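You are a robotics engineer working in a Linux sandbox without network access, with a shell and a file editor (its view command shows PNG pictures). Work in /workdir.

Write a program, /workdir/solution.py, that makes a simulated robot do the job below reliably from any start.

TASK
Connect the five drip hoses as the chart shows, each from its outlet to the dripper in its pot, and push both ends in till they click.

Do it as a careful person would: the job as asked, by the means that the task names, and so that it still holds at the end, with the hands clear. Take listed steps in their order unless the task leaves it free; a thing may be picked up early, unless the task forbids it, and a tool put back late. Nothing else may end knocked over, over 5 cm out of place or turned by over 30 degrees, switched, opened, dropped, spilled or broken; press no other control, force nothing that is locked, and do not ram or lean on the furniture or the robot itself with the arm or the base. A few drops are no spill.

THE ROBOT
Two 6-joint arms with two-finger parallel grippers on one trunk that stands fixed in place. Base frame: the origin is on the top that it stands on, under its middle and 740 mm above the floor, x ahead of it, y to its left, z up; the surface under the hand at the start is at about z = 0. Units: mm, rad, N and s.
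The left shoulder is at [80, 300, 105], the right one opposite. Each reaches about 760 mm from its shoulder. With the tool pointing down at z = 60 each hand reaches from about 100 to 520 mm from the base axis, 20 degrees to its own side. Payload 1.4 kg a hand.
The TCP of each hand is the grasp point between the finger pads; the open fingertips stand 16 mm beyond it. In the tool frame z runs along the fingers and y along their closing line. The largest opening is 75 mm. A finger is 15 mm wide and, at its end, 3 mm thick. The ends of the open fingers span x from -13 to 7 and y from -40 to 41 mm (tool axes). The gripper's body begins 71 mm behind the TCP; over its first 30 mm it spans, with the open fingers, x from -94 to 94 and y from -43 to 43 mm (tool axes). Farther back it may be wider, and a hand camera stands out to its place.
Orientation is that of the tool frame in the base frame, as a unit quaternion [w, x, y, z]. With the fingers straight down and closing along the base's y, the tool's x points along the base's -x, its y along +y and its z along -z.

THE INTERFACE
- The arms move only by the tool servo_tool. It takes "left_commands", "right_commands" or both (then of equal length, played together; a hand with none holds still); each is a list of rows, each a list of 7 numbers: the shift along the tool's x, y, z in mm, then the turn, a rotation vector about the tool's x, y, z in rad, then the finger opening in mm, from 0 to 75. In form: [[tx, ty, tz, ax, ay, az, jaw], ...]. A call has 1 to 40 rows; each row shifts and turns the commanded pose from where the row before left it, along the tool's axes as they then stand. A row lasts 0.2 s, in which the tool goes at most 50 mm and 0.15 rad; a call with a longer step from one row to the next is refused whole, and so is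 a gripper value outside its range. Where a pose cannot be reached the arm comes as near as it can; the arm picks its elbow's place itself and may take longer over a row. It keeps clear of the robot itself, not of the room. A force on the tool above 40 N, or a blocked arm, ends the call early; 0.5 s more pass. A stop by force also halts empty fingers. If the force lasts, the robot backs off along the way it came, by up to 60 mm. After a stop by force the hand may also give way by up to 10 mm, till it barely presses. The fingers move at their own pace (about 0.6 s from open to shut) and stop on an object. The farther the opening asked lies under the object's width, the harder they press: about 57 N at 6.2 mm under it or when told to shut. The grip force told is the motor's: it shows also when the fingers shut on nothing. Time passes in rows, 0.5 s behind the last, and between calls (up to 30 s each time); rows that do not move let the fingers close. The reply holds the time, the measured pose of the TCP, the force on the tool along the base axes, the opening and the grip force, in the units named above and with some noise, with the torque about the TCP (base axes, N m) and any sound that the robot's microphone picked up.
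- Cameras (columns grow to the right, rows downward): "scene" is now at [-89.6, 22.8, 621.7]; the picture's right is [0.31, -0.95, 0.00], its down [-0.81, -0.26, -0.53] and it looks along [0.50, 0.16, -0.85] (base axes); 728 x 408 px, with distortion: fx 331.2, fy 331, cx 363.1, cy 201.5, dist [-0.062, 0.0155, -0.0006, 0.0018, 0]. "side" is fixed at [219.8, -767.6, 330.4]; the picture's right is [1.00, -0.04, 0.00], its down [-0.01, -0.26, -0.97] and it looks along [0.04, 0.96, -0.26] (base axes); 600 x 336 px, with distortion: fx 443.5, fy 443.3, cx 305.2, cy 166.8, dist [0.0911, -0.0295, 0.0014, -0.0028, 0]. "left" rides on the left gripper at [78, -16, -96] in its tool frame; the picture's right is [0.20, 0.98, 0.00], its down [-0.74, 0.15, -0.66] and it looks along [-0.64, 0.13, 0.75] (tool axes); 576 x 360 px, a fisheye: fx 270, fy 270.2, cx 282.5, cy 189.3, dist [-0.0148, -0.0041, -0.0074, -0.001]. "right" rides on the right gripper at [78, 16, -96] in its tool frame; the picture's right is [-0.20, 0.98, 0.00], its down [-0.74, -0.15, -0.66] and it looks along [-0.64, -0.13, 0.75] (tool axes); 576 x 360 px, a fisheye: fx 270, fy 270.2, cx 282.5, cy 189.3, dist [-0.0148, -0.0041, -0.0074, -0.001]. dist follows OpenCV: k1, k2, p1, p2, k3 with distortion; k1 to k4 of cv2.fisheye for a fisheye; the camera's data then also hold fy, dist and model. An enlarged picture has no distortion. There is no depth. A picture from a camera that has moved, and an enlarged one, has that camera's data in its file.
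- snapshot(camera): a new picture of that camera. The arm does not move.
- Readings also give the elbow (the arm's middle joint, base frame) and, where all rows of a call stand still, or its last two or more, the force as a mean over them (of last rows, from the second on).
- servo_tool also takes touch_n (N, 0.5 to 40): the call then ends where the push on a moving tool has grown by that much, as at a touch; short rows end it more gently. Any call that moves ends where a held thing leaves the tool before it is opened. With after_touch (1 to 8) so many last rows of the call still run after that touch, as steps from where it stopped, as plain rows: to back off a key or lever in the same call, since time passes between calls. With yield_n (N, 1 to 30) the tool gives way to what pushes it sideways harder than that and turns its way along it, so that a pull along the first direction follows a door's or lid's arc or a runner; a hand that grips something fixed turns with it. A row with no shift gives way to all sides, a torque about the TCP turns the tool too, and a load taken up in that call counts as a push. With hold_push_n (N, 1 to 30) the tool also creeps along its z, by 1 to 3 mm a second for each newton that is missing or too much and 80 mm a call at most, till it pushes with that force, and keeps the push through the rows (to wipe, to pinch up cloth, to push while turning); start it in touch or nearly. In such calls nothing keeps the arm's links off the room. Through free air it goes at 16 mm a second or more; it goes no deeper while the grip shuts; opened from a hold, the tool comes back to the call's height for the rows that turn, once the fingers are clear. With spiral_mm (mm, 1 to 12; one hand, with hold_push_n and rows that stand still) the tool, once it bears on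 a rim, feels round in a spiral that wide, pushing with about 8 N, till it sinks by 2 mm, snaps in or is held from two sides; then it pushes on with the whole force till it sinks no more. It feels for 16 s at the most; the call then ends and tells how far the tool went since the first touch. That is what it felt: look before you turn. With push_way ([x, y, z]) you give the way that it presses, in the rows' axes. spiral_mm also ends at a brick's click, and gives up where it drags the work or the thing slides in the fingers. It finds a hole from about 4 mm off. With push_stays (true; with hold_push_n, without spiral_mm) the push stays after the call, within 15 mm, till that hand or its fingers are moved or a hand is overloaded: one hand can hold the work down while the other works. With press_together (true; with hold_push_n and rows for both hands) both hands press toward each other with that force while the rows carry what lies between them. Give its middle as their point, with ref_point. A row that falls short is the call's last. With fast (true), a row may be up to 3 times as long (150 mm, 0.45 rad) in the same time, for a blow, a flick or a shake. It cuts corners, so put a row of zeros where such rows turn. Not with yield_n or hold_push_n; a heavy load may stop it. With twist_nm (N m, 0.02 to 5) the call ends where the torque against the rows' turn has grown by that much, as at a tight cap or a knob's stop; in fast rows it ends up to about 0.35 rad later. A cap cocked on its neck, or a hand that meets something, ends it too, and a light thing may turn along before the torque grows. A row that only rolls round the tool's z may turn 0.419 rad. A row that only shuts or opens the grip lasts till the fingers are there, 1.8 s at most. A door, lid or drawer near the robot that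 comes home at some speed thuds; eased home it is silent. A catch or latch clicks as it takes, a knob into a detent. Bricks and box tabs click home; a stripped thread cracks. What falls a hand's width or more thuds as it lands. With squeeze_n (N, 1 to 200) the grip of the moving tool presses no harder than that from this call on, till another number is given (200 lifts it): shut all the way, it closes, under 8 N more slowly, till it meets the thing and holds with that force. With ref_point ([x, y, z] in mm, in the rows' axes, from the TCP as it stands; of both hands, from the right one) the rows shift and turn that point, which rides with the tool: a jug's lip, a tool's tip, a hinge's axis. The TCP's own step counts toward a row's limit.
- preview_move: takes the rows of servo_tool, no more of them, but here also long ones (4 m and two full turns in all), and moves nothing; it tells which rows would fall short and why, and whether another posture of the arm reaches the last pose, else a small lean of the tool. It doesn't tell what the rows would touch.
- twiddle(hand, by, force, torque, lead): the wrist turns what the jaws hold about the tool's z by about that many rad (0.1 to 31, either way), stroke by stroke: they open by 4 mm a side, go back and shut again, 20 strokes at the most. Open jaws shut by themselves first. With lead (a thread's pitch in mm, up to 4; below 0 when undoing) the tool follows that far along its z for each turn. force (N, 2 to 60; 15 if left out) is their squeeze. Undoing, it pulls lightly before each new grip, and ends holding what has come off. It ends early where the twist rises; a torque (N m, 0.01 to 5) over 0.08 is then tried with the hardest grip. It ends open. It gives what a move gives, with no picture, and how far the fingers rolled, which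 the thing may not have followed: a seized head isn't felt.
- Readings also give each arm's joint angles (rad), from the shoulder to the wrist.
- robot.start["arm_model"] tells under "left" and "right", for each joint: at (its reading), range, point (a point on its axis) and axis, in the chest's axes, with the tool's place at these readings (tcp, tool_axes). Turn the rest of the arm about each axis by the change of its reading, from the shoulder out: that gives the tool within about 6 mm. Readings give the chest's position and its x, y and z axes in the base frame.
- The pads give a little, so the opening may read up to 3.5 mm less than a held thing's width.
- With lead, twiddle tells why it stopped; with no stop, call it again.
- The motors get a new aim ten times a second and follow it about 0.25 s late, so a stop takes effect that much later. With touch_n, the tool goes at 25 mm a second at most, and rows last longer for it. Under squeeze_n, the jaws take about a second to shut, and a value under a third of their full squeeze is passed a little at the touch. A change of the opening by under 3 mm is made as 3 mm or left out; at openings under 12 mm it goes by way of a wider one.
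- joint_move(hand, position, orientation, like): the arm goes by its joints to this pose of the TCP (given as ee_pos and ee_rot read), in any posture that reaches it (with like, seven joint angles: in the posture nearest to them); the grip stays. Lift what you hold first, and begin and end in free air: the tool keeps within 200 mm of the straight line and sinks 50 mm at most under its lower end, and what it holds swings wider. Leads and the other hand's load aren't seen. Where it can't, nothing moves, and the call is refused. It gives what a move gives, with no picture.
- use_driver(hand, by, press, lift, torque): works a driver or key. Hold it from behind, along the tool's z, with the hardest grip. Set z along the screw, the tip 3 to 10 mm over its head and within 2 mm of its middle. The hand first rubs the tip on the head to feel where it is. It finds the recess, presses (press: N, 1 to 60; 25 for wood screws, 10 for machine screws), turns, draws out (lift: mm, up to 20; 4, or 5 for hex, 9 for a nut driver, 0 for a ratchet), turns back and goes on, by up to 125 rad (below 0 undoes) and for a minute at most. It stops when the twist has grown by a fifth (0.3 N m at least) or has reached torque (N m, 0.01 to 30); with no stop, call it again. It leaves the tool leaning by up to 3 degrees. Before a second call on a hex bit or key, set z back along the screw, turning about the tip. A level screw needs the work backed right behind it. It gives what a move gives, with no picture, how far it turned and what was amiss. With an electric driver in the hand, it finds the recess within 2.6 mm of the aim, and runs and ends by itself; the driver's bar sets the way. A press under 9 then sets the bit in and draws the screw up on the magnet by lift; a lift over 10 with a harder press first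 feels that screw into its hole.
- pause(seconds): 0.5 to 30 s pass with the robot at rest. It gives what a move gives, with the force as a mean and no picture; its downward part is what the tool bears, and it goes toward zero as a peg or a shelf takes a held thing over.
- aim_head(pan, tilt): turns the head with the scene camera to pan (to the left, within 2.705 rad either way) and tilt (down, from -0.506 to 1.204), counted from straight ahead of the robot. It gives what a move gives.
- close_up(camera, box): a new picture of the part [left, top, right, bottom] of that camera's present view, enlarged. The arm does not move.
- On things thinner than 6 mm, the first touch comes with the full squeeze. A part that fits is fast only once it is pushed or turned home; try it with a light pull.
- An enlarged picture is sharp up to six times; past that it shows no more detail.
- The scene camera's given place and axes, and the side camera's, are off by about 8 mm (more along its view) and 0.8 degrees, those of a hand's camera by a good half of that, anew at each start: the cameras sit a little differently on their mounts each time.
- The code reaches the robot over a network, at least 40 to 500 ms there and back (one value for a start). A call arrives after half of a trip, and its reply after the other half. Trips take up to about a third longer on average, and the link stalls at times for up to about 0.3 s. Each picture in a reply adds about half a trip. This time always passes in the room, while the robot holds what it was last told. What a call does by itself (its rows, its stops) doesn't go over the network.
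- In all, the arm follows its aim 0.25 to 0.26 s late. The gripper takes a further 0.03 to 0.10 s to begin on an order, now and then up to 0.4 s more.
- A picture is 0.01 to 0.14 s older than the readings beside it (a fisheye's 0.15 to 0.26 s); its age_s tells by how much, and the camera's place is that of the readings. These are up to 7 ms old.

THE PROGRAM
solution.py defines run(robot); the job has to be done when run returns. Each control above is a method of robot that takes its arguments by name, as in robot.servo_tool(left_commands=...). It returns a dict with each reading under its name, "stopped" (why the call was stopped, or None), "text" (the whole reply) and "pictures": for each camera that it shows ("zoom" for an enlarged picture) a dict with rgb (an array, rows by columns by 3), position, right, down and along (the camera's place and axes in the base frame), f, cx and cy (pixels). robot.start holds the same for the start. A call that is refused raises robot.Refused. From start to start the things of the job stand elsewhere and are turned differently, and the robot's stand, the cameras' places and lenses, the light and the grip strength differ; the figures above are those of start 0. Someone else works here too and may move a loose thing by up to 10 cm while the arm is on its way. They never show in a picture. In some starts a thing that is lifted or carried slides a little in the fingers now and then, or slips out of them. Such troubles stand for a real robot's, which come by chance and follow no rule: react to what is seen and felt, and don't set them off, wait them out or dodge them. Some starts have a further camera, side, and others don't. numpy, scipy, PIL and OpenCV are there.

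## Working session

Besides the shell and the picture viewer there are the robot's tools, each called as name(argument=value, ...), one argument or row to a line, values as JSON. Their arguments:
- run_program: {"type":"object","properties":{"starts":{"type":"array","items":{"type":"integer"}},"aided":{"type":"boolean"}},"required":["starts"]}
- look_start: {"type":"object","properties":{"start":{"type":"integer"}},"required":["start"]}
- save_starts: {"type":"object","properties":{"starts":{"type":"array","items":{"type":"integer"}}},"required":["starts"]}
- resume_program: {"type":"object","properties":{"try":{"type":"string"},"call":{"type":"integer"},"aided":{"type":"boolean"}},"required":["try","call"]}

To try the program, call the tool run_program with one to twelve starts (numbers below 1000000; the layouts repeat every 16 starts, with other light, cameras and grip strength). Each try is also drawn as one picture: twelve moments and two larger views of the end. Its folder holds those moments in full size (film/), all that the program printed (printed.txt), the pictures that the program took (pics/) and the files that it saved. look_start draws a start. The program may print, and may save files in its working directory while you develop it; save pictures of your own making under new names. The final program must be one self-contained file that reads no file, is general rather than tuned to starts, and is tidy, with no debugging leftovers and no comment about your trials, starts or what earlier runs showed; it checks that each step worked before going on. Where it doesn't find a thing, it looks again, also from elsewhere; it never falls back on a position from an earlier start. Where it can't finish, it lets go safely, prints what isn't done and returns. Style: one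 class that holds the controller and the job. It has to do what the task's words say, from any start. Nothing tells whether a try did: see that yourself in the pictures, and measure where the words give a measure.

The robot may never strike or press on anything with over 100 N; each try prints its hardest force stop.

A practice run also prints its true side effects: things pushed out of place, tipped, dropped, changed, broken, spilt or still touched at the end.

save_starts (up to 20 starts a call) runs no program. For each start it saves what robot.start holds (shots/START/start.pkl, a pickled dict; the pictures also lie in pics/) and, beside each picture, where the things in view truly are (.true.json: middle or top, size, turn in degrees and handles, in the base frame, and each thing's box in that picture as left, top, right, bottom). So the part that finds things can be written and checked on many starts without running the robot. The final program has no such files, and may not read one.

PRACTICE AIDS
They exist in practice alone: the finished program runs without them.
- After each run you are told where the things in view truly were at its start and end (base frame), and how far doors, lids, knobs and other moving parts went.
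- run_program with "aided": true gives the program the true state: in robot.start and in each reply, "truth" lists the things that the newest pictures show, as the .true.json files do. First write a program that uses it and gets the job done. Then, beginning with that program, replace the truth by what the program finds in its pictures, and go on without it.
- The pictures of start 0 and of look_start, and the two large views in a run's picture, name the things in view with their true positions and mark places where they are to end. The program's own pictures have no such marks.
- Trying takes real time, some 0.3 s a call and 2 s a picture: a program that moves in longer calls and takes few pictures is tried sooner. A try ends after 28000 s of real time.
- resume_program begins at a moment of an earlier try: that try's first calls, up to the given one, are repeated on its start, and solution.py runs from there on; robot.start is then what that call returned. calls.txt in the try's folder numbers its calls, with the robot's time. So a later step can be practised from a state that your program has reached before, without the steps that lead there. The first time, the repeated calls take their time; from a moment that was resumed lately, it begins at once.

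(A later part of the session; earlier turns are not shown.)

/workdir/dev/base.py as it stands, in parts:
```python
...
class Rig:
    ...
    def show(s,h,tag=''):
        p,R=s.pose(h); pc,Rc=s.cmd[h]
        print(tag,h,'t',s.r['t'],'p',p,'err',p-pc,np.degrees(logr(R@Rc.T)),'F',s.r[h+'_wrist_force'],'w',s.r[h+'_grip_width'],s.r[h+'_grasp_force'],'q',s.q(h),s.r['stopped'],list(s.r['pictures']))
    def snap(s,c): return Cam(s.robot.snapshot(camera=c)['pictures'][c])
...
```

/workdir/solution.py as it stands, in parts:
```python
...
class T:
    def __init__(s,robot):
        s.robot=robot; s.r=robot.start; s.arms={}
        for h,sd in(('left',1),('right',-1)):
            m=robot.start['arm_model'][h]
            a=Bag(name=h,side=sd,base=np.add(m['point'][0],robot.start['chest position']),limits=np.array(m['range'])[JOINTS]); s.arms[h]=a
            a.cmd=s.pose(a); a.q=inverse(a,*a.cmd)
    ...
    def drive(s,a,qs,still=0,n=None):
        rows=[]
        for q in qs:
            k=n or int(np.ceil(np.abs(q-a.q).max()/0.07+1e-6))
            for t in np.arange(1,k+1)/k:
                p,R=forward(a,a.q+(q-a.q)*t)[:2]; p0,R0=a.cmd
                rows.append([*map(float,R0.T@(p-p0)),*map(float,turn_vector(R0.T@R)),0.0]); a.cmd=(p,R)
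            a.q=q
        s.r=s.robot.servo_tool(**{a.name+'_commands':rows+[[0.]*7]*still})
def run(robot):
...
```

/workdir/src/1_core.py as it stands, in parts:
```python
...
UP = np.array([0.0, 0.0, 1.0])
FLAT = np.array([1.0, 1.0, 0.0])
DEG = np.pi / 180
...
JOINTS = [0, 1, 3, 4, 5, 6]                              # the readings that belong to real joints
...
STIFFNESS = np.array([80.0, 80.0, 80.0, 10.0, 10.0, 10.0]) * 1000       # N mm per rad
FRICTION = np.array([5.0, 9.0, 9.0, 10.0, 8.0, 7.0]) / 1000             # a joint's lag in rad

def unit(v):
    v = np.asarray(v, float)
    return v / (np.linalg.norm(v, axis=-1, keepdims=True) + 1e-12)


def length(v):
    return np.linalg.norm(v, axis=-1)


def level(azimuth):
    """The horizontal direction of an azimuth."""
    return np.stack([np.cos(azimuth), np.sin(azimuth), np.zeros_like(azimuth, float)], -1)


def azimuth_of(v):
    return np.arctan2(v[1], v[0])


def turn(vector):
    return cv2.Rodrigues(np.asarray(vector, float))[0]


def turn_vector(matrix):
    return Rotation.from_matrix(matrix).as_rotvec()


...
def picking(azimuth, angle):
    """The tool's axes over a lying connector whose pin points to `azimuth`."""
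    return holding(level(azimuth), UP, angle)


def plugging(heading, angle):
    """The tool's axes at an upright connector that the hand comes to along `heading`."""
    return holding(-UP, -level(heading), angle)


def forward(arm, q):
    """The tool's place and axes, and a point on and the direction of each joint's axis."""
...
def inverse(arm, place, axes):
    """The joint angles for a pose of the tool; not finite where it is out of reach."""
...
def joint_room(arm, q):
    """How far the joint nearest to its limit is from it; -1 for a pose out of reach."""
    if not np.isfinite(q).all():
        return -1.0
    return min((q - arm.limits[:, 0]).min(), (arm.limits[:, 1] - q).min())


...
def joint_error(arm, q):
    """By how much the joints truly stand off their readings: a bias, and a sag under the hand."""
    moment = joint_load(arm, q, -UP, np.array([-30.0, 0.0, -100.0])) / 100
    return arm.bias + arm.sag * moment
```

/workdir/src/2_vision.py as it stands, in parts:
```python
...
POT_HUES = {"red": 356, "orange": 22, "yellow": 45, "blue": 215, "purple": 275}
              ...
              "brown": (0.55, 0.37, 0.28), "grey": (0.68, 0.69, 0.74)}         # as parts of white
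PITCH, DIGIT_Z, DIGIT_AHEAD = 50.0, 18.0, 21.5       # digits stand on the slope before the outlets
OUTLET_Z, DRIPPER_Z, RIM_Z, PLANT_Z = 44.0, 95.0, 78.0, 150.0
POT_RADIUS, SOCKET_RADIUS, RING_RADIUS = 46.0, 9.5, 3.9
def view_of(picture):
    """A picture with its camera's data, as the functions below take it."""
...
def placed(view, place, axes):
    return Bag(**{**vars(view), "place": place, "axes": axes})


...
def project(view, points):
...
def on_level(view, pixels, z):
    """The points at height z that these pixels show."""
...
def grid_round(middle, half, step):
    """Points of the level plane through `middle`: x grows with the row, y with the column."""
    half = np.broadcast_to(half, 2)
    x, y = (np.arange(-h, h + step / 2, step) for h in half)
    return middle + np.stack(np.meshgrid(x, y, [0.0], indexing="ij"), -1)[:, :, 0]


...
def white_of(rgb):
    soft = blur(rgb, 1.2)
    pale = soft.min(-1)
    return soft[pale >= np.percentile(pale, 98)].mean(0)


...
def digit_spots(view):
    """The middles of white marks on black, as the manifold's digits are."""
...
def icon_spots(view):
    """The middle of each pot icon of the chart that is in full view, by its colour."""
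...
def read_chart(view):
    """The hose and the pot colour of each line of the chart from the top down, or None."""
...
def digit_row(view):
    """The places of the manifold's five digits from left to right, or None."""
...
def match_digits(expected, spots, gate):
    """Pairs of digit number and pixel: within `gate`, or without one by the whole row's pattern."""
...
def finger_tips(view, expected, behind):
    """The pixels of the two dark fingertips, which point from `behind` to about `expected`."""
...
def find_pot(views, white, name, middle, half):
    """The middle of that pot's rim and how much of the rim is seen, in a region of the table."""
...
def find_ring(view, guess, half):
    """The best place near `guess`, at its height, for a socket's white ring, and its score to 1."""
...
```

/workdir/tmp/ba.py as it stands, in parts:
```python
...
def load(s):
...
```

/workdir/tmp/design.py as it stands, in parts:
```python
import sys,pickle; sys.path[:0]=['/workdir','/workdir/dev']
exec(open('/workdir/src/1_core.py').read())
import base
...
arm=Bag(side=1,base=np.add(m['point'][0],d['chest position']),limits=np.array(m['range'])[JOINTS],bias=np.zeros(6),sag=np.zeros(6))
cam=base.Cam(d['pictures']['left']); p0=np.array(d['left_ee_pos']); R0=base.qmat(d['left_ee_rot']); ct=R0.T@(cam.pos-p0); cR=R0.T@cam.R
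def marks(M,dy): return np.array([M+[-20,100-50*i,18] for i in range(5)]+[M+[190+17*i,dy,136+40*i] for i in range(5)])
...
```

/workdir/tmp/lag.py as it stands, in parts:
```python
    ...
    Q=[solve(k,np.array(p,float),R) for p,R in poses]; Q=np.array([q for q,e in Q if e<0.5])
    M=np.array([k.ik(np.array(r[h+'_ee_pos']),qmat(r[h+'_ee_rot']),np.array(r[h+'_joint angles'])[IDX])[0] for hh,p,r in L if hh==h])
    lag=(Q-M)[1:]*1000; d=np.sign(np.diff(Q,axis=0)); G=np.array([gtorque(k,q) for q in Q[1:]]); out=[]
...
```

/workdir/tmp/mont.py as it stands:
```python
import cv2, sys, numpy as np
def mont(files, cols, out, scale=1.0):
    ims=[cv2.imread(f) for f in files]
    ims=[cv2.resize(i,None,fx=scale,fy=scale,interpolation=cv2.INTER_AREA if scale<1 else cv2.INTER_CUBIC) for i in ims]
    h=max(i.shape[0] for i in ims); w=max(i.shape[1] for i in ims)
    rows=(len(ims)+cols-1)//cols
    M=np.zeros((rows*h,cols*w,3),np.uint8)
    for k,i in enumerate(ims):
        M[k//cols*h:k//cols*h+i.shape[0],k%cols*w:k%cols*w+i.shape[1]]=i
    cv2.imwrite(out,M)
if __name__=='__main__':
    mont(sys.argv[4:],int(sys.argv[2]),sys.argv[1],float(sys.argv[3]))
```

```bash
cd /workdir && cat > src/5_motion.py <<'EOF'
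PICTURE_SIZE = {"scene": (728, 408), "left": (576, 360), "right": (576, 360)}
# Poses over the table that show the digits and icons: back from and beside the middle outlet,
# height, and the hand's heading and angle in degrees.
CALIBRATION_POSES = [(60, 230, 160, 0, 20), (120, 90, 110, 20, 50), (60, -70, 110, 10, 50),
                     (160, -70, 130, -50, 20), (180, -10, 170, -50, 60), (130, 50, 150, -70, 50),
                     (120, 100, 130, -140, -10)]


def hand_points(arm, jaw):
    """Points on the outside of the fingers, the gripper, its camera and the wrist (tool axes)."""
    finger = [(7, 3, 16), (-7, 3, 16), (7, 7, -5), (-23, 7, 0), (-39, 11, -15), (-54, 14, -25),
              (-68, 17, -34), (-84, 19, -39), (-100, 20, -44), (7, 15, -35), (7, 22, -62)]
    points = [(x, side * (jaw / 2 + y), z) for x, y, z in finger for side in (-1, 1)]
    points += [(x, y, -75) for x in (-94, -44, 7) for y in (-43, 0, 43)]
    points += [(-165, y, z) for y in (-30, 30) for z in (-130, -190)]
    points += [(x, y - 16 * arm.side, z) for x in (71, 99) for y in (-14, 14) for z in (-94, -122)]
    return np.array(points, float)


class DripHoseJob:
    """The controller of both arms, and the job.  A step that fails raises RuntimeError."""

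    def __init__(self, robot):
        self.robot = robot
        self.reply = robot.start
        self.head = Bag(name="scene", mount=np.zeros(6))
        self.arms = [self.new_arm("left", 1), self.new_arm("right", -1)]
        self.clicks = 0
        self.head_view = self.white = None
        self.manifold = None
        self.chart_x = None
        self.pots = {}
        self.hoses = []

    def new_arm(self, name, side):
        start = self.robot.start
        model = start["arm_model"][name]
        arm = Bag(name=name, side=side, base=np.add(model["point"][0], start["chest position"]),
                  limits=np.array(model["range"])[JOINTS], jaw=75.0, parked=False,
                  bias=np.zeros(6), sag=np.zeros(6), mount=np.zeros(6))
        arm.command = self.joints(arm)
        return arm

    # ------------------------------------------------------------------ moving

    def joints(self, arm):
        """The joint angles as the motors read them."""
        axes = Rotation.from_quat(np.roll(self.reply[arm.name + "_ee_rot"], -1)).as_matrix()
        q = inverse(arm, np.array(self.reply[arm.name + "_ee_pos"]), axes)
        return q if np.isfinite(q).all() else np.array(self.reply[arm.name + "_joint angles"])[JOINTS]

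    def pose(self, arm, q=None):
        """The tool's true place and axes, now or at these readings."""
        q = self.joints(arm) if q is None else q
        return forward(arm, q + joint_error(arm, q))[:2]

    @staticmethod
    def solve(arm, point, axes, at=np.zeros(3)):
        """The readings at which the tool's point `at` is truly at `point`, with these axes."""
        q = inverse(arm, point - axes @ at, axes)
        return q - joint_error(arm, q) if np.isfinite(q).all() else q

    def command(self, arm, path, jaw=None, pace=1.0, rest=0):
        """Leads the joints' command through the angles of `path`."""
        if min(joint_room(arm, q) for q in path) < -0.02:
            raise RuntimeError("a pose is out of reach")
        arm.jaw, arm.parked = float(arm.jaw if jaw is None else jaw), False
        rows = []
        for goal in path:
            fine = [forward(arm, q)[:2] for q in np.linspace(arm.command, goal, 5)]
            count = 4 * max(max(length(b - a) / 40, length(turn_vector(p.T @ q)) / 0.125)
                            for (a, p), (b, q) in zip(fine, fine[1:]))
            poses = [forward(arm, q)[:2] for q in np.linspace(arm.command, goal, int(count / pace) + 2)]
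            rows += [[*(p.T @ (b - a)).tolist(), *turn_vector(p.T @ q).tolist(), arm.jaw]
                     for (a, p), (b, q) in zip(poses, poses[1:])]
            arm.command = goal
        rows += [[0.0] * 6 + [arm.jaw]] * rest
        for first in range(0, len(rows), 40):
            self.reply = self.robot.servo_tool(**{arm.name + "_commands": rows[first:first + 40]})
            heard = str(self.reply.get("heard"))
            self.clicks += "snap" in heard or "click" in heard
            if self.reply["stopped"]:
                arm.command = self.joints(arm)
                raise RuntimeError(f"the {arm.name} arm stopped: {self.reply['stopped']}")

    def follow(self, arm, path, **how):
        """Moves the joints through `path`, leading each by what its friction makes it lag."""
        before = [self.joints(arm), *path[:-1]]
        self.command(arm, [q + FRICTION * np.tanh((q - last) / 0.005)
                           for q, last in zip(path, before)], **how)

    def glide(self, arm, point, axes=None, at=np.zeros(3), **how):
        """Takes the tool's point `at` straight to `point`, turning evenly to `axes`."""
        place, now = self.pose(arm)
        start = place + now @ at
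        twist = np.zeros(3) if axes is None else turn_vector(axes @ now.T)
        count = int(max(length(point - start) / 25, length(twist) / 0.08)) + 1
        self.follow(arm, [self.solve(arm, start + (point - start) * t, turn(twist * t) @ now, at)
                          for t in np.arange(1, count + 1) / count], **how)

    def travel(self, arm, goal, **how):
        """Goes by the joints to `goal`, with the shoulder raised as far as the way needs."""
        start = self.joints(arm)
        if joint_room(arm, goal) < 0:
            raise RuntimeError("a pose is out of reach")

        def room(q):
            place, axes = self.pose(arm, q)
            return self.clearance(place + hand_points(arm, arm.jaw) @ axes.T, wide=True)

        needed = min(25.0, room(start) - 3, room(goal) - 3)
        ways = []
        for lift in (0.0, 0.1, 0.2, 0.3, 0.45, 0.6):
            raised = np.array([0, lift, 0, 0, 0, 0])
            ways.append((min(room(q - raised) for q in np.linspace(start, goal, 14)), lift))
            if ways[-1][0] >= needed:
                break
        raised = np.array([0, max(ways)[1], 0, 0, 0, 0])
        self.follow(arm, [start - raised, goal - raised, goal] if raised.any() else [goal], **how)

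    def park(self, arm):
        """Swings the arm out of the head's view, and ties its command to the readings again."""
        if not arm.parked:
            place, axes = np.array([180, 520 * arm.side, 190.0]), plugging(1.0 * arm.side, 30 * DEG)
            self.travel(arm, inverse(arm, place, axes))
            self.reply = self.robot.joint_move(
                hand=arm.name, position=place.tolist(),
                orientation=np.roll(Rotation.from_matrix(axes).as_quat(), 1).tolist())
            arm.command, arm.parked = inverse(arm, place, axes), True

    def clearance(self, points, wide=False):
        """How far these points are from the table and what stands on it.

        With `wide`, the room that plants and plugged hoses take up counts too.
        """
        z = points[:, 2]
        gaps = [z]
        if self.manifold:
            along, back, _ = ((points - self.manifold.place) @ self.manifold.axes).T
            slope = 0.6 * (z - DIGIT_Z) - 0.8 * (back + DIGIT_AHEAD)
            gaps.append(np.max([abs(along - 10) - 150, abs(back + 8) - 26, z - OUTLET_Z, slope], 0))
        if self.chart_x:
            gaps.append(self.chart_x - points[:, 0])
        for pot in self.pots.values():
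            away = length((points - pot.middle) * FLAT)
            gaps.append(np.maximum(away - POT_RADIUS, z - (PLANT_Z if wide else DRIPPER_Z)))
        for socket in [socket for hose in self.hoses for socket in hose.sockets if socket.plugged]:
            away = length((points - socket.place) * FLAT)
            gaps.append(np.maximum(away - (55 if wide else 7), z - socket.place[2] - (75 if wide else 30)))
        return np.min(gaps)

    # ------------------------------------------------------------------ looking

    def take(self, camera, points=None):
        """A picture as the readings place it; with `points`, a close-up that shows them all."""
        if points is None:
            self.reply = self.robot.snapshot(camera=camera.name)
            view = view_of(self.reply["pictures"][camera.name])
            camera.last = (view, None if camera is self.head else self.joints(camera))
            return camera.last
        view, q = camera.last
        if q is not None:
            view = self.carried(view, forward(camera, q), forward(camera, self.joints(camera)))
            q = self.joints(camera)
        pixels = project(self.corrected(camera, view, q), points)
        size = np.array(PICTURE_SIZE[camera.name])
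        span = np.clip(np.ptp(pixels, axis=0), 40, size)
        corner = np.clip((pixels.min(0) + pixels.max(0) - span) / 2, 0, size - span)
        self.reply = self.robot.close_up(camera=camera.name, box=[int(n) for n in (*corner, *corner + span)])
        return view_of(self.reply["pictures"]["zoom"]), None if q is None else self.joints(camera)

    @staticmethod
    def carried(view, old, new):
        change = new[1] @ old[1].T
        return placed(view, new[0] + change @ (view.place - old[0]), change @ view.axes)

    def corrected(self, camera, view, q):
        """The view from where the camera truly is."""
        axes = view.axes
        if q is not None:
            place, axes = self.pose(camera, q)
            view = self.carried(view, forward(camera, q), (place, axes))
        return placed(view, view.place + axes @ camera.mount[:3], turn(axes @ camera.mount[3:]) @ view.axes)

    def look(self, camera, points=None):
        return self.corrected(camera, *self.take(camera, points))

    def aim_head(self, pan=0.0, tilt=0.88):
        self.reply = self.robot.aim_head(pan=pan, tilt=tilt)
        return self.take(self.head)[0]

    # ------------------------------------------------------------------ getting to know the scene

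    def survey(self):
        """Reads the chart, calibrates arms and cameras, and finds the sockets."""
        for arm in self.arms:
            self.command(arm, [arm.command - [0, 0.3, 0, 0, 0, 0]], pace=0.6)
            self.park(arm)
        for pan, tilt in ((0.0, 0.88), (0.0, 0.7), (0.2, 0.8), (-0.2, 0.8)):
            whole = self.aim_head(pan, tilt)
            front = self.take(self.head, grid_round(np.array([390, 0, 20.0]), (100, 250), 50).reshape(-1, 3))[0]
            digits = digit_row(front)
            if digits is None:
                continue
            corners = digits[2] + [(x, y, z) for x, z in ((180, 90), (280, 320)) for y in (-190, 150)]
            back = self.take(self.head, corners)[0]
            chart = read_chart(back)
            if chart:
                break
        else:
            raise RuntimeError("the manifold or the chart was not found")
        self.white = white_of(whole.rgb)
        self.place_manifold(digits)
        self.calibrate(digits, front, back)
        self.aim_head()
        self.find_pots(list(POT_HUES))
        for number, (colour, pot) in enumerate(chart):
            place = self.manifold.place + self.manifold.axes @ (PITCH * (number - 2), 0, OUTLET_Z)
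            outlet = Bag(name=f"outlet {number + 1}", place=place, pot=None, plugged=False)
            self.hoses.append(Bag(colour=colour, sockets=[outlet, self.pots[pot].dripper]))

    def place_manifold(self, digits):
        along = unit((digits[4] - digits[0]) * FLAT)
        back = np.cross(UP, along)
        self.manifold = Bag(place=digits.mean(0) * FLAT + DIGIT_AHEAD * back,
                            axes=np.column_stack([along, back, UP]))

    def find_pots(self, names):
        """Looks with the head for these pots and the drippers in them."""
        middle = self.manifold.place + (50, 0, RIM_Z)
        views = [self.look(self.head, middle + [(x, y + side, 0) for x in (-130, 130) for y in (-190, 190)])
                 for side in (-270, 0, 270)]
        for name in names:
            rim, seen = find_pot(views, self.white, name, middle, (230, 500))
            if seen < 0.25:
                raise RuntimeError(f"the {name} pot was not found")
            guess = rim * FLAT + DRIPPER_Z * UP
            ring, score = max((find_ring(view, guess, 24) for view in views), key=lambda found: found[1])
            pot = self.pots.setdefault(name, Bag(dripper=Bag(name=f"the {name} pot", pot=name, plugged=False)))
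            pot.middle, pot.dripper.place = rim, ring if score > 0.5 else guess

    def calibrate(self, digits, *head_views):
        """Shows the digits and icons to each hand camera from several poses, and its fingertips."""
        shots = [(self.head, view, None) for view in head_views]
        fingers = []
        for arm in self.arms:
            fingers.append(self.sight_fingers(arm))
            for back, aside, height, heading, angle in CALIBRATION_POSES:
                q = inverse(arm, self.manifold.place + (-back, arm.side * aside, height),
                            plugging(arm.side * heading * DEG, angle * DEG))
                if joint_room(arm, q) > 0.05:
                    self.travel(arm, q, jaw=0, rest=1)
                    shots.append((arm, *self.take(arm)))
            self.park(arm)
        self.adjust(digits, shots, fingers)

    def sight_fingers(self, arm):
        """A close-up of the open fingers over the bare table, and where their tips are in it."""
        for x, y, heading in ((200, 440, 40), (170, 420, 75), (260, 440, 5)):
            self.travel(arm, inverse(arm, np.array([x, arm.side * y, 115.0]),
                                     plugging(arm.side * heading * DEG, 5 * DEG)), jaw=75, rest=1)
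            self.take(arm)
            half = self.reply[arm.name + "_grip_width"] / 2
            tips = np.array([FINGER_TIP + (0, half, 0), (FINGER_TIP + (0, half, 0)) * (1, -1, 1)])
            place, axes = self.pose(arm)
            view, q = self.take(arm, place + (tips * (1, 1.4, 1)) @ axes.T)
            expected = project(view, place + tips @ axes.T)
            found = finger_tips(view, expected, project(view, place + (tips - (6, 0, 32)) @ axes.T))
            if found is not None and length(np.diff(found - expected, axis=0))[0] < 45:
                return arm, view, q, tips, found
        raise RuntimeError(f"the {arm.name} camera does not show the fingertips")

    def adjust(self, digits, shots, fingers):
        """Fits the joints' errors, the cameras' mounts and the landmarks to all the pictures."""
        spots = [(digit_spots(view), icon_spots(view)) for _, view, _ in shots]
        icons = spots[1][1]
        names = sorted(icons, key=lambda name: -icons[name][1])
        marks = Bag(row=np.array([*digits.mean(0)[:2], azimuth_of(digits[4] - digits[0])]), slip=np.zeros((5, 3)),
                    icons=np.array([on_level(shots[1][1], icons[name], 135 + 40 * i)
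                                    for i, name in enumerate(names)]))
        unknowns = [(marks, "row", (20, 20, 0.05)), (marks, "slip", (0.7, 0.3, 0.3)), (marks, "icons", 40),
                    (self.head, "mount", (7, 7, 10, 0.012, 0.012, 0.012))]
        for arm in self.arms:
            unknowns += [(arm, "bias", 0.03), (arm, "sag", (0, 0.002, 0.002, 0.005, 0.005, 0)),
                         (arm, "mount", (4, 4, 4, 0.008, 0.008, 0.008))]
        first = [getattr(owner, name).copy() for owner, name, _ in unknowns]
        cuts = np.cumsum([value.size for value in first])

        def landmarks(x):
            for (owner, name, spread), value, part in zip(unknowns, first, np.split(x, cuts)):
                setattr(owner, name, value + part.reshape(value.shape) * spread)
            row = (*marks.row[:2], DIGIT_Z) + np.outer(np.arange(-2, 3) * DIGIT_PITCH, level(marks.row[2]))
            return np.vstack([row + marks.slip[:, [1, 0, 2]], marks.icons])

        def misfit(x):
            points = landmarks(x)
            errors = [project(self.corrected(*shot), points[[i for i, _ in seen]]) - [pixel for _, pixel in seen]
                      for shot, seen in zip(shots, pairs) if seen]
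            for arm, view, q, tips, found in fingers:
                place, axes = self.pose(arm, q)
                errors.append((project(self.corrected(arm, view, q), place + tips @ axes.T) - found) / 2)
            errors = np.concatenate(errors).ravel()
            return np.concatenate([x, errors * (1 + (errors / soft) ** 2) ** -0.3 / 0.6])

        x = np.zeros(cuts[-1])
        for gate, soft in ((None, 8.0), (9.0, 2.0), (4.0, 1.0)):
            row = landmarks(x)[:5]
            pairs = [match_digits(project(self.corrected(*shot), row), found, gate)
                     + [(5 + names.index(name), pixel) for name, pixel in named.items()]
                     for shot, (found, named) in zip(shots, spots)]
            x = least_squares(misfit, x, max_nfev=8, diff_step=None).x
        points = landmarks(x)
        for arm in self.arms:
            if sum(i < 5 for shot, seen in zip(shots, pairs) if shot[0] is arm for i, _ in seen) < 12:
                raise RuntimeError(f"the {arm.name} arm could not be calibrated")
        self.place_manifold(points[:5])
        self.chart_x = points[5:, 0].min() - 15

EOF
cat >> src/1_core.py <<'EOF'
EOF
python3 - <<'EOF'
import re
p='/workdir/src/1_core.py'; s=open(p).read()
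s=s.replace("""FRICTION = np""","""FINGER_TIP = np.array([6.0, 1.5, 15.0])                  # the end as the camera sees it, when shut
FRICTION = np""")
open(p,'w').write(s)
p='/workdir/src/2_vision.py'; s=open(p).read()
s=s.replace("PITCH, DIGIT_Z, DIGIT_AHEAD = 50.0, 18.0, 21.5       # digits stand on the slope before the outlets","PITCH = 50.0\nDIGIT_PITCH, DIGIT_Z, DIGIT_AHEAD = 49.5, 18.0, 20.0     # on the slope before the outlets")
open(p,'w').write(s)
EOF
cat > dev/dbg.py <<'EOF'


# ---------------- development only ----------------
import pickle,time,traceback
np.set_printoptions(precision=1,suppress=True,linewidth=170)
class Dbg(DripHoseJob):
    def __init__(s,robot):
        s.log=open('log.txt','w'); s.shots=[]; s.T={}; s.ncall=0
        class P:
            start=robot.start; Refused=robot.Refused
            def __getattr__(_,n):
                def f(**k):
                    r=getattr(robot,n)(**k); s.ncall+=1
                    if r.get('stopped') or r.get('heard'): s.say('!!',n,r.get('stopped'),r.get('heard'))
                    if 'truth' in r and r.get('pictures'): s.truth=r['truth']
                    return r
                return f
        if 'arm_model' not in robot.start:
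            d=pickle.load(open('/workdir/shots/0/start.pkl','rb')); robot.start['arm_model']=d['arm_model']
        super().__init__(P())
    def say(s,*a): print('[%d %.0f]'%(s.ncall,s.reply['t']),*a,file=s.log,flush=True)
    def take(s,camera,points=None):
        v,q=super().take(camera,points); c=s.corrected(camera,v,q)
        s.shots.append(dict(n=s.ncall,cam=camera.name,zoom=points is not None,raw={k:x for k,x in vars(v).items() if k!='rgb'},q=q,place=c.place,axes=c.axes,tool=None if q is None else s.pose(camera,q),truth=getattr(s,'truth',None),tag=getattr(s,'tag','')))
        return v,q
    def adjust(s,*a):
        pickle.dump((a[0],[(c.name,vars(v),q) for c,v,q in a[1]],[(f[0].name,vars(f[1]),*f[2:]) for f in a[2]]),open('adjust.pkl','wb')) if getattr(s,'keep',0) else 0
        t=time.process_time(); super().adjust(*a); s.say('adjust %.1fs'%(time.process_time()-t),'head',s.head.mount[:3],s.head.mount[3:]/DEG,'manifold',s.manifold.place)
        for m in s.arms: s.say(m.name,m.bias/DEG,m.sag*1000,m.mount[:3],m.mount[3:]/DEG)
    def dump(s):
        pickle.dump(dict(shots=s.shots,arms=[{k:v for k,v in vars(a).items() if k!='last'} for a in s.arms],head=s.head.mount,manifold=s.manifold,pots=s.pots,hoses=s.hoses,white=s.white,chart_x=s.chart_x),open('state.pkl','wb'))
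    def conns(s,colour=None): return [t for t in s.truth if t['name'].endswith('connector') and (colour is None or t['name'].startswith(colour))]
EOF
cat > dev/x1.py <<'EOF'
def run(robot):
    g=Dbg(robot); g.keep=1
    try:
        g.survey()
        g.say([(h.colour,[k.place for k in h.sockets]) for h in g.hoses])
        g.tag='table'
        for sd in (1,-1): g.look(g.head,np.array([(x,sd*y,0.) for x in (40,470) for y in (-30,450)]))
        g.look(g.head); C=g.conns()
        for arm in g.arms:
            for t in sorted([t for t in C if t['centre'][1]*arm.side>0],key=lambda t:t['centre'][0])[0::2]:
                q=g.solve(arm,np.array(t['centre'])+[0,0,70],picking(arm.side*90*DEG,68*DEG),np.array([0,0,13.5]))
                if joint_room(arm,q)>0.02:
                    g.travel(arm,q,jaw=30,rest=1); g.tag='hover'; g.look(arm)
            g.park(arm)
    except Exception: g.say(traceback.format_exc()); print(traceback.format_exc()[-300:])
    g.dump()
EOF
cat > dev/mk.sh <<'EOF'
#!/bin/bash
cd /workdir; if [ $# -gt 0 ]; then cat src/*.py dev/dbg.py "$@" > solution.py; else cat src/*.py > solution.py; fi; python3 -m py_compile solution.py
EOF
dev/mk.sh dev/x1.py
```

```text
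(no output)
```

run_program(
  starts=[4,13],
  aided=true,
)

```text
start 4: the program crashed; ended at 14 s after 10 calls; force stops 0; side effects: none; picture: runs/017_start4/film.png
truly, at the start (base frame, mm): green drip hose middle [323.0, -127.0, 3.0]; green hose connector middle [289.0, 97.0, 6.0], turned -171.0 degrees; green hose connector middle [359.0, -351.0, 6.0], turned -171.0 degrees; black drip hose middle [351.0, 43.0, 3.0]; black hose connector middle [359.0, 269.0, 6.0], turned 175.0 degrees; black hose connector middle [340.0, -184.0, 6.0], turned -1.0 degrees; white drip hose middle [223.0, -110.0, 4.0]; white hose connector middle [182.0, 110.0, 6.0], turned -160.0 degrees; white hose connector middle [250.0, -334.0, 6.0], turned -168.0 degrees; brown drip hose middle [368.0, -42.0, 3.0]; brown hose connector middle [373.0, 185.0, 6.0], turned 177.0 degrees; brown hose connector middle [370.0, -268.0, 6.0], turned 180.0 degrees; grey drip hose middle [201.0, 35.0, 3.0]; grey hose connector middle [265.0, 252.0, 6.0], turned 164.0 degrees; grey hose connector middle [142.0, -183.0, 6.0], turned 163.0 degrees; red orchid pot middle [466.0, 254.0, 74.0], turned -68.0 degrees
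truly, at the end (base frame, mm): green drip hose middle [323.0, -127.0, 3.0]; green hose connector middle [289.0, 97.0, 6.0], turned -171.0 degrees; green hose connector middle [359.0, -351.0, 6.0], turned -171.0 degrees; black drip hose middle [351.0, 43.0, 3.0]; black hose connector middle [359.0, 269.0, 6.0], turned 175.0 degrees; black hose connector middle [340.0, -184.0, 6.0], turned -1.0 degrees; white drip hose middle [223.0, -110.0, 4.0]; white hose connector middle [182.0, 110.0, 6.0], turned -160.0 degrees; white hose connector middle [250.0, -334.0, 6.0], turned -168.0 degrees; brown drip hose middle [368.0, -42.0, 3.0]; brown hose connector middle [373.0, 185.0, 6.0], turned 177.0 degrees; brown hose connector middle [370.0, -268.0, 6.0], turned 180.0 degrees; grey drip hose middle [201.0, 35.0, 3.0]; grey hose connector middle [265.0, 252.0, 6.0], turned 164.0 degrees; grey hose connector middle [142.0, -183.0, 6.0], turned 163.0 degrees; red orchid pot middle [466.0, 254.0, 74.0], turned -68.0 degrees
Traceback (most recent call last):
  File "solution.py", line 727, in run
    g.survey()
    ~~~~~~~~^^
  File "solution.py", line 587, in survey
    self.calibrate(digits, front, back)
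    ~~~~~~~~~~~~~~^^^^^^^^^^^^^^^^^^^^^
  File "solution.py", line 620, in calibrate
    fingers.append(self.sight_fingers(arm))
                   ~~~~~~~~~~~~~~~~~~^^^^^
  File "solution.py", line 633, in sight_fingers
    self.travel(arm, inverse(arm, np.array([x, arm.side * y, 115.0]),
    ~~~~~~~~~~~^^^^^^^^^^^^^^^^^^^^^^^^^^^^^^^^^^^^^^^^^^^^^^^^^^^^^^
  File "solution.py", line 476, in travel
    start = self.joints(arm)
  File "solution.py", line 421, in joints
    axes = Rotation.from_quat(np.roll(self.reply[arm.name + "_ee_rot"], -1)).as_matrix()
                                      ~~~~~~~~~~^^^^^^^^^^^^^^^^^^^^^^
KeyError: 'left_ee_rot'

During handling of the above exception, another exception occurred:

Traceback (most recent call last):
  File "solution.py", line 738, in run
    except Exception: g.say(traceback.format_exc()); print(traceback.format_exc()[-300:])
                      ~~~~~^^^^^^^^^^^^^^^^^^^^^^^^
  File "solution.py", line 712, in say
    def say(s,*a): print('[%d %.0f]'%(s.ncall,s.reply['t']),*a,file=s.log,flush=True)
                                              ~~~~~~~^^^^^
KeyError: 't'

start 13: the program crashed; ended at 12 s after 10 calls; force stops 0; side effects: none; picture: runs/017_start13/film.png
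truly, at the start (base frame, mm): green drip hose middle [206.0, -104.0, 3.0]; green hose connector middle [174.0, 120.0, 6.0], turned -168.0 degrees; green hose connector middle [242.0, -327.0, 6.0], turned -169.0 degrees; black drip hose middle [302.0, 18.0, 3.0]; black hose connector middle [306.0, 245.0, 6.0], turned 178.0 degrees; black hose connector middle [299.0, -208.0, 6.0], turned 178.0 degrees; white drip hose middle [155.0, -162.0, 3.0]; white hose connector middle [108.0, 59.0, 6.0], turned -169.0 degrees; white hose connector middle [201.0, -384.0, 6.0], turned -169.0 degrees; brown drip hose middle [242.0, 21.0, 3.0]; brown hose connector middle [243.0, 246.0, 6.0], turned 173.0 degrees; brown hose connector middle [285.0, -198.0, 6.0], turned -163.0 degrees; grey drip hose middle [205.0, -41.0, 4.0]; grey hose connector middle [214.0, 185.0, 6.0], turned -178.0 degrees; grey hose connector middle [203.0, -266.0, 6.0], turned -171.0 degrees; purple orchid pot middle [407.0, -272.0, 74.0], turned -95.0 degrees
truly, at the end (base frame, mm): green drip hose middle [206.0, -104.0, 3.0]; green hose connector middle [174.0, 120.0, 6.0], turned -168.0 degrees; green hose connector middle [242.0, -327.0, 6.0], turned -169.0 degrees; black drip hose middle [302.0, 18.0, 3.0]; black hose connector middle [306.0, 245.0, 6.0], turned 178.0 degrees; black hose connector middle [299.0, -208.0, 6.0], turned 178.0 degrees; white drip hose middle [155.0, -162.0, 3.0]; white hose connector middle [108.0, 59.0, 6.0], turned -169.0 degrees; white hose connector middle [201.0, -384.0, 6.0], turned -169.0 degrees; brown drip hose middle [242.0, 21.0, 3.0]; brown hose connector middle [243.0, 246.0, 6.0], turned 173.0 degrees; brown hose connector middle [285.0, -198.0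, 6.0], turned -163.0 degrees; grey drip hose middle [205.0, -41.0, 4.0]; grey hose connector middle [214.0, 185.0, 6.0], turned -178.0 degrees; grey hose connector middle [203.0, -266.0, 6.0], turned -171.0 degrees; purple orchid pot middle [407.0, -272.0, 74.0], turned -95.0 degrees
Traceback (most recent call last):
  File "solution.py", line 727, in run
    g.survey()
    ~~~~~~~~^^
  File "solution.py", line 587, in survey
    self.calibrate(digits, front, back)
    ~~~~~~~~~~~~~~^^^^^^^^^^^^^^^^^^^^^
  File "solution.py", line 620, in calibrate
    fingers.append(self.sight_fingers(arm))
                   ~~~~~~~~~~~~~~~~~~^^^^^
  File "solution.py", line 633, in sight_fingers
    self.travel(arm, inverse(arm, np.array([x, arm.side * y, 115.0]),
    ~~~~~~~~~~~^^^^^^^^^^^^^^^^^^^^^^^^^^^^^^^^^^^^^^^^^^^^^^^^^^^^^^
  File "solution.py", line 476, in travel
    start = self.joints(arm)
  File "solution.py", line 421, in joints
    axes = Rotation.from_quat(np.roll(self.reply[arm.name + "_ee_rot"], -1)).as_matrix()
                                      ~~~~~~~~~~^^^^^^^^^^^^^^^^^^^^^^
KeyError: 'left_ee_rot'

During handling of the above exception, another exception occurred:

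Traceback (most recent call last):
  File "solution.py", line 738, in run
    except Exception: g.say(traceback.format_exc()); print(traceback.format_exc()[-300:])
                      ~~~~~^^^^^^^^^^^^^^^^^^^^^^^^
  File "solution.py", line 712, in say
    def say(s,*a): print('[%d %.0f]'%(s.ncall,s.reply['t']),*a,file=s.log,flush=True)
                                              ~~~~~~~^^^^^
KeyError: 't'
```

```bash
cd /workdir && cat runs/017*/log.txt | cut -c1-400; ls runs/017_start4/pics/*.png | xargs -n1 basename | tr '\n' ' '
```

```text
000_left.png 000_right.png 000_scene.png 000_side.png 010_scene.png 011_zoom.png 012_zoom.png 
```

```bash
cd /workdir && cat runs/008_start0/pics/008_right.json runs/008_start0/pics/009_zoom.json | tr -d ' \n'; echo; cat runs/017_start4/pics/01[12]_zoom.json | tr -d ' \n'; sed -i 's/self.reply = self.robot.snapshot(camera=camera.name)/picture = self.robot.snapshot(camera=camera.name)["pictures"][camera.name]/; s/view = view_of(self.reply\["pictures"\]\[camera.name\])/view = view_of(picture)/; s/self.reply = self.robot.close_up(\(.*\))$/reply = self.robot.close_up(\1)/; s/return view_of(self.reply\["pictures"\]\["zoom"\])/return view_of(reply["pictures"]["zoom"])/' src/5_motion.py; grep -n "pictures" src/5_motion.py; python3 tmp/mont.py tmp/a.png 2 1 runs/017*/pics/01[12]_zoom.png; dev/mk.sh dev/x1.py
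```

```text
{"position":[293.6,-205.1,139.1],"right":[-0.9902,0.1005,-0.0971],"down":[0.0735,0.9657,0.249],"along":[0.1188,0.2394,-0.9636],"f":270.0,"cx":282.5,"cy":189.3,"fy":270.2,"dist":[-0.0148,-0.0041,-0.0074,-0.001],"model":"fisheye","age_s":0.243}{"position":[293.6,-205.1,139.1],"right":[-0.9902,0.1005,-0.0971],"down":[0.0735,0.9657,0.249],"along":[0.1188,0.2394,-0.9636],"f":1022.7,"cx":285.8,"cy":413.9,"age_s":0.23}
{"position":[-76.8,-0.0,632.4],"right":[-0.0008,-1.0,0.0],"down":[-0.7715,0.0006,-0.6363],"along":[0.6363,-0.0005,-0.7715],"f":1026.3,"cx":366.6,"cy":157.5,"age_s":0.126}{"position":[-76.8,-0.0,632.4],"right":[-0.0008,-1.0,0.0],"down":[-0.7715,0.0006,-0.6363],"along":[0.6363,-0.0005,-0.7715],"f":1173.2,"cx":307.4,"cy":671.4,"age_s":0.107}157:            picture = self.robot.snapshot(camera=camera.name)["pictures"][camera.name]
170:        return view_of(reply["pictures"]["zoom"]), None if q is None else self.joints(camera)
274:        """Fits the joints' errors, the cameras' mounts and the landmarks to all the pictures."""
```

View /workdir/tmp/a.png

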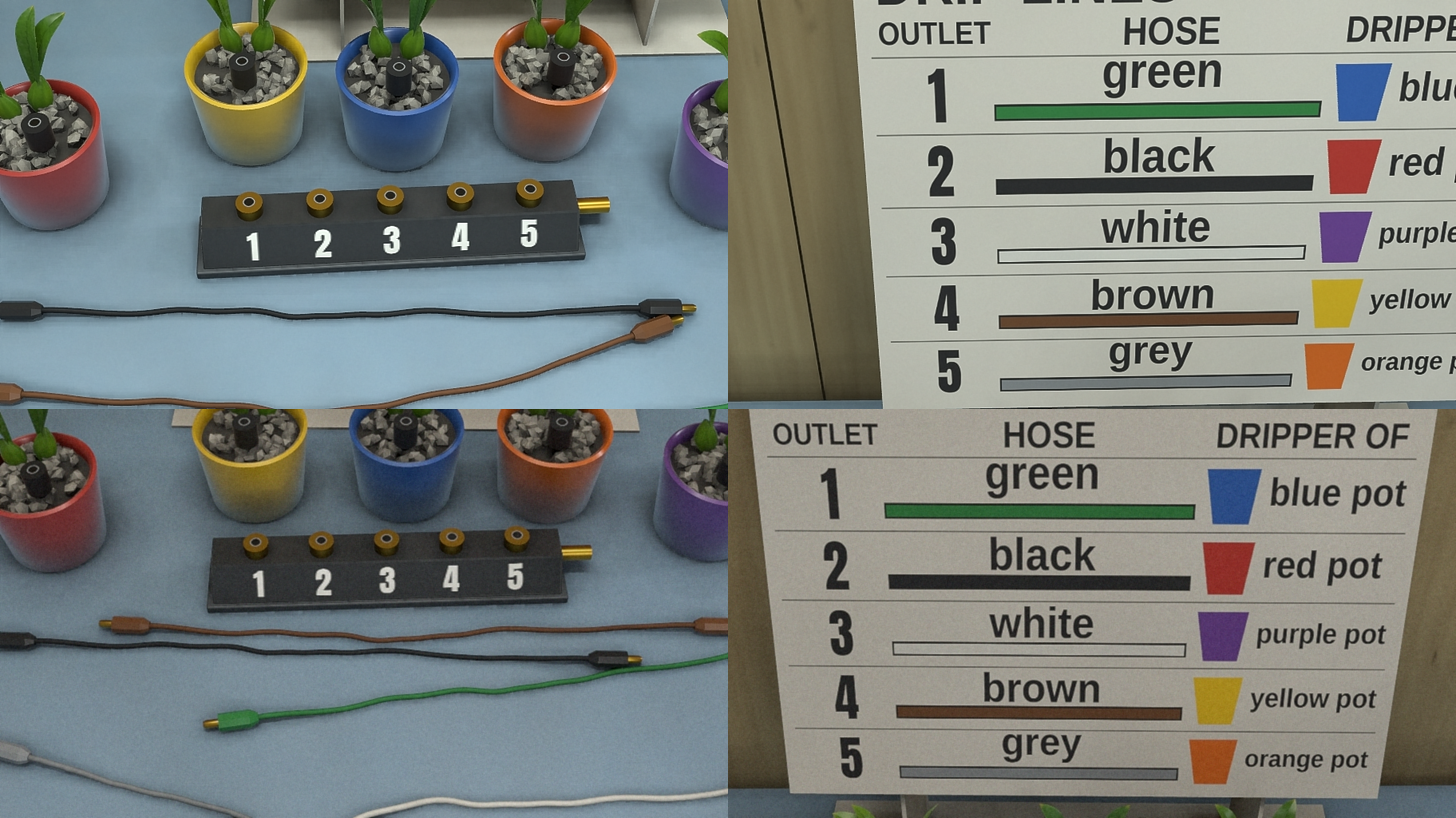

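run_program(
  starts=[4],
  aided=true,
)

```text
start 4: the program ran to its end; ended at 56 s after 38 calls; force stops 0; side effects: none; picture: runs/018_start4/film.png
truly, at the start (base frame, mm): green drip hose middle [323.0, -127.0, 3.0]; green hose connector middle [289.0, 97.0, 6.0], turned -171.0 degrees; green hose connector middle [359.0, -351.0, 6.0], turned -171.0 degrees; black drip hose middle [351.0, 43.0, 3.0]; black hose connector middle [359.0, 269.0, 6.0], turned 175.0 degrees; black hose connector middle [340.0, -184.0, 6.0], turned -1.0 degrees; white drip hose middle [223.0, -110.0, 4.0]; white hose connector middle [182.0, 110.0, 6.0], turned -160.0 degrees; white hose connector middle [250.0, -334.0, 6.0], turned -168.0 degrees; brown drip hose middle [368.0, -42.0, 3.0]; brown hose connector middle [373.0, 185.0, 6.0], turned 177.0 degrees; brown hose connector middle [370.0, -268.0, 6.0], turned 180.0 degrees; grey drip hose middle [201.0, 35.0, 3.0]; grey hose connector middle [265.0, 252.0, 6.0], turned 164.0 degrees; grey hose connector middle [142.0, -183.0, 6.0], turned 163.0 degrees; red orchid pot middle [466.0, 254.0, 74.0], turned -68.0 degrees
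truly, at the end (base frame, mm): green drip hose middle [323.0, -127.0, 3.0]; green hose connector middle [289.0, 97.0, 6.0], turned -171.0 degrees; green hose connector middle [359.0, -351.0, 6.0], turned -171.0 degrees; black drip hose middle [351.0, 43.0, 3.0]; black hose connector middle [359.0, 269.0, 6.0], turned 175.0 degrees; black hose connector middle [340.0, -184.0, 6.0], turned -1.0 degrees; white drip hose middle [223.0, -110.0, 4.0]; white hose connector middle [182.0, 110.0, 6.0], turned -160.0 degrees; white hose connector middle [250.0, -334.0, 6.0], turned -168.0 degrees; brown drip hose middle [368.0, -42.0, 3.0]; brown hose connector middle [373.0, 185.0, 6.0], turned 177.0 degrees; brown hose connector middle [370.0, -268.0, 6.0], turned 180.0 degrees; grey drip hose middle [201.0, 35.0, 3.0]; grey hose connector middle [265.0, 252.0, 6.0], turned 164.0 degrees; grey hose connector middle [142.0, -183.0, 6.0], turned 163.0 degrees; purple orchid pot middle [475.0, -275.0, 74.0], turned -95.0 degrees
", line 620, in calibrate
    fingers.append(self.sight_fingers(arm))
                   ~~~~~~~~~~~~~~~~~~^^^^^
  File "solution.py", line 644, in sight_fingers
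    raise RuntimeError(f"the {arm.name} camera does not show the fingertips")
RuntimeError: the right camera does not show the fingertips
```

```bash
cd /workdir && cat runs/018*/log.txt | cut -c1-600; ls runs/018_start4/pics/*.png | xargs -n1 basename | tr '\n' ' '
```

```text
[38 55] Traceback (most recent call last):
  File "solution.py", line 727, in run
    g.survey()
    ~~~~~~~~^^
  File "solution.py", line 587, in survey
    self.calibrate(digits, front, back)
    ~~~~~~~~~~~~~~^^^^^^^^^^^^^^^^^^^^^
  File "solution.py", line 620, in calibrate
    fingers.append(self.sight_fingers(arm))
                   ~~~~~~~~~~~~~~~~~~^^^^^
  File "solution.py", line 644, in sight_fingers
    raise RuntimeError(f"the {arm.name} camera does not show the fingertips")
RuntimeError: the right camera does not show the fingertips

000_left.png 000_right.png 000_scene.png 000_side.png 010_scene.png 011_zoom.png 012_zoom.png 014_left.png 015_zoom.png 018_left.png 020_left.png 023_left.png 025_left.png 028_left.png 030_left.png 033_left.png 038_right.png 039_zoom.png 042_right.png 043_zoom.png 045_right.png 046_zoom.png 
```

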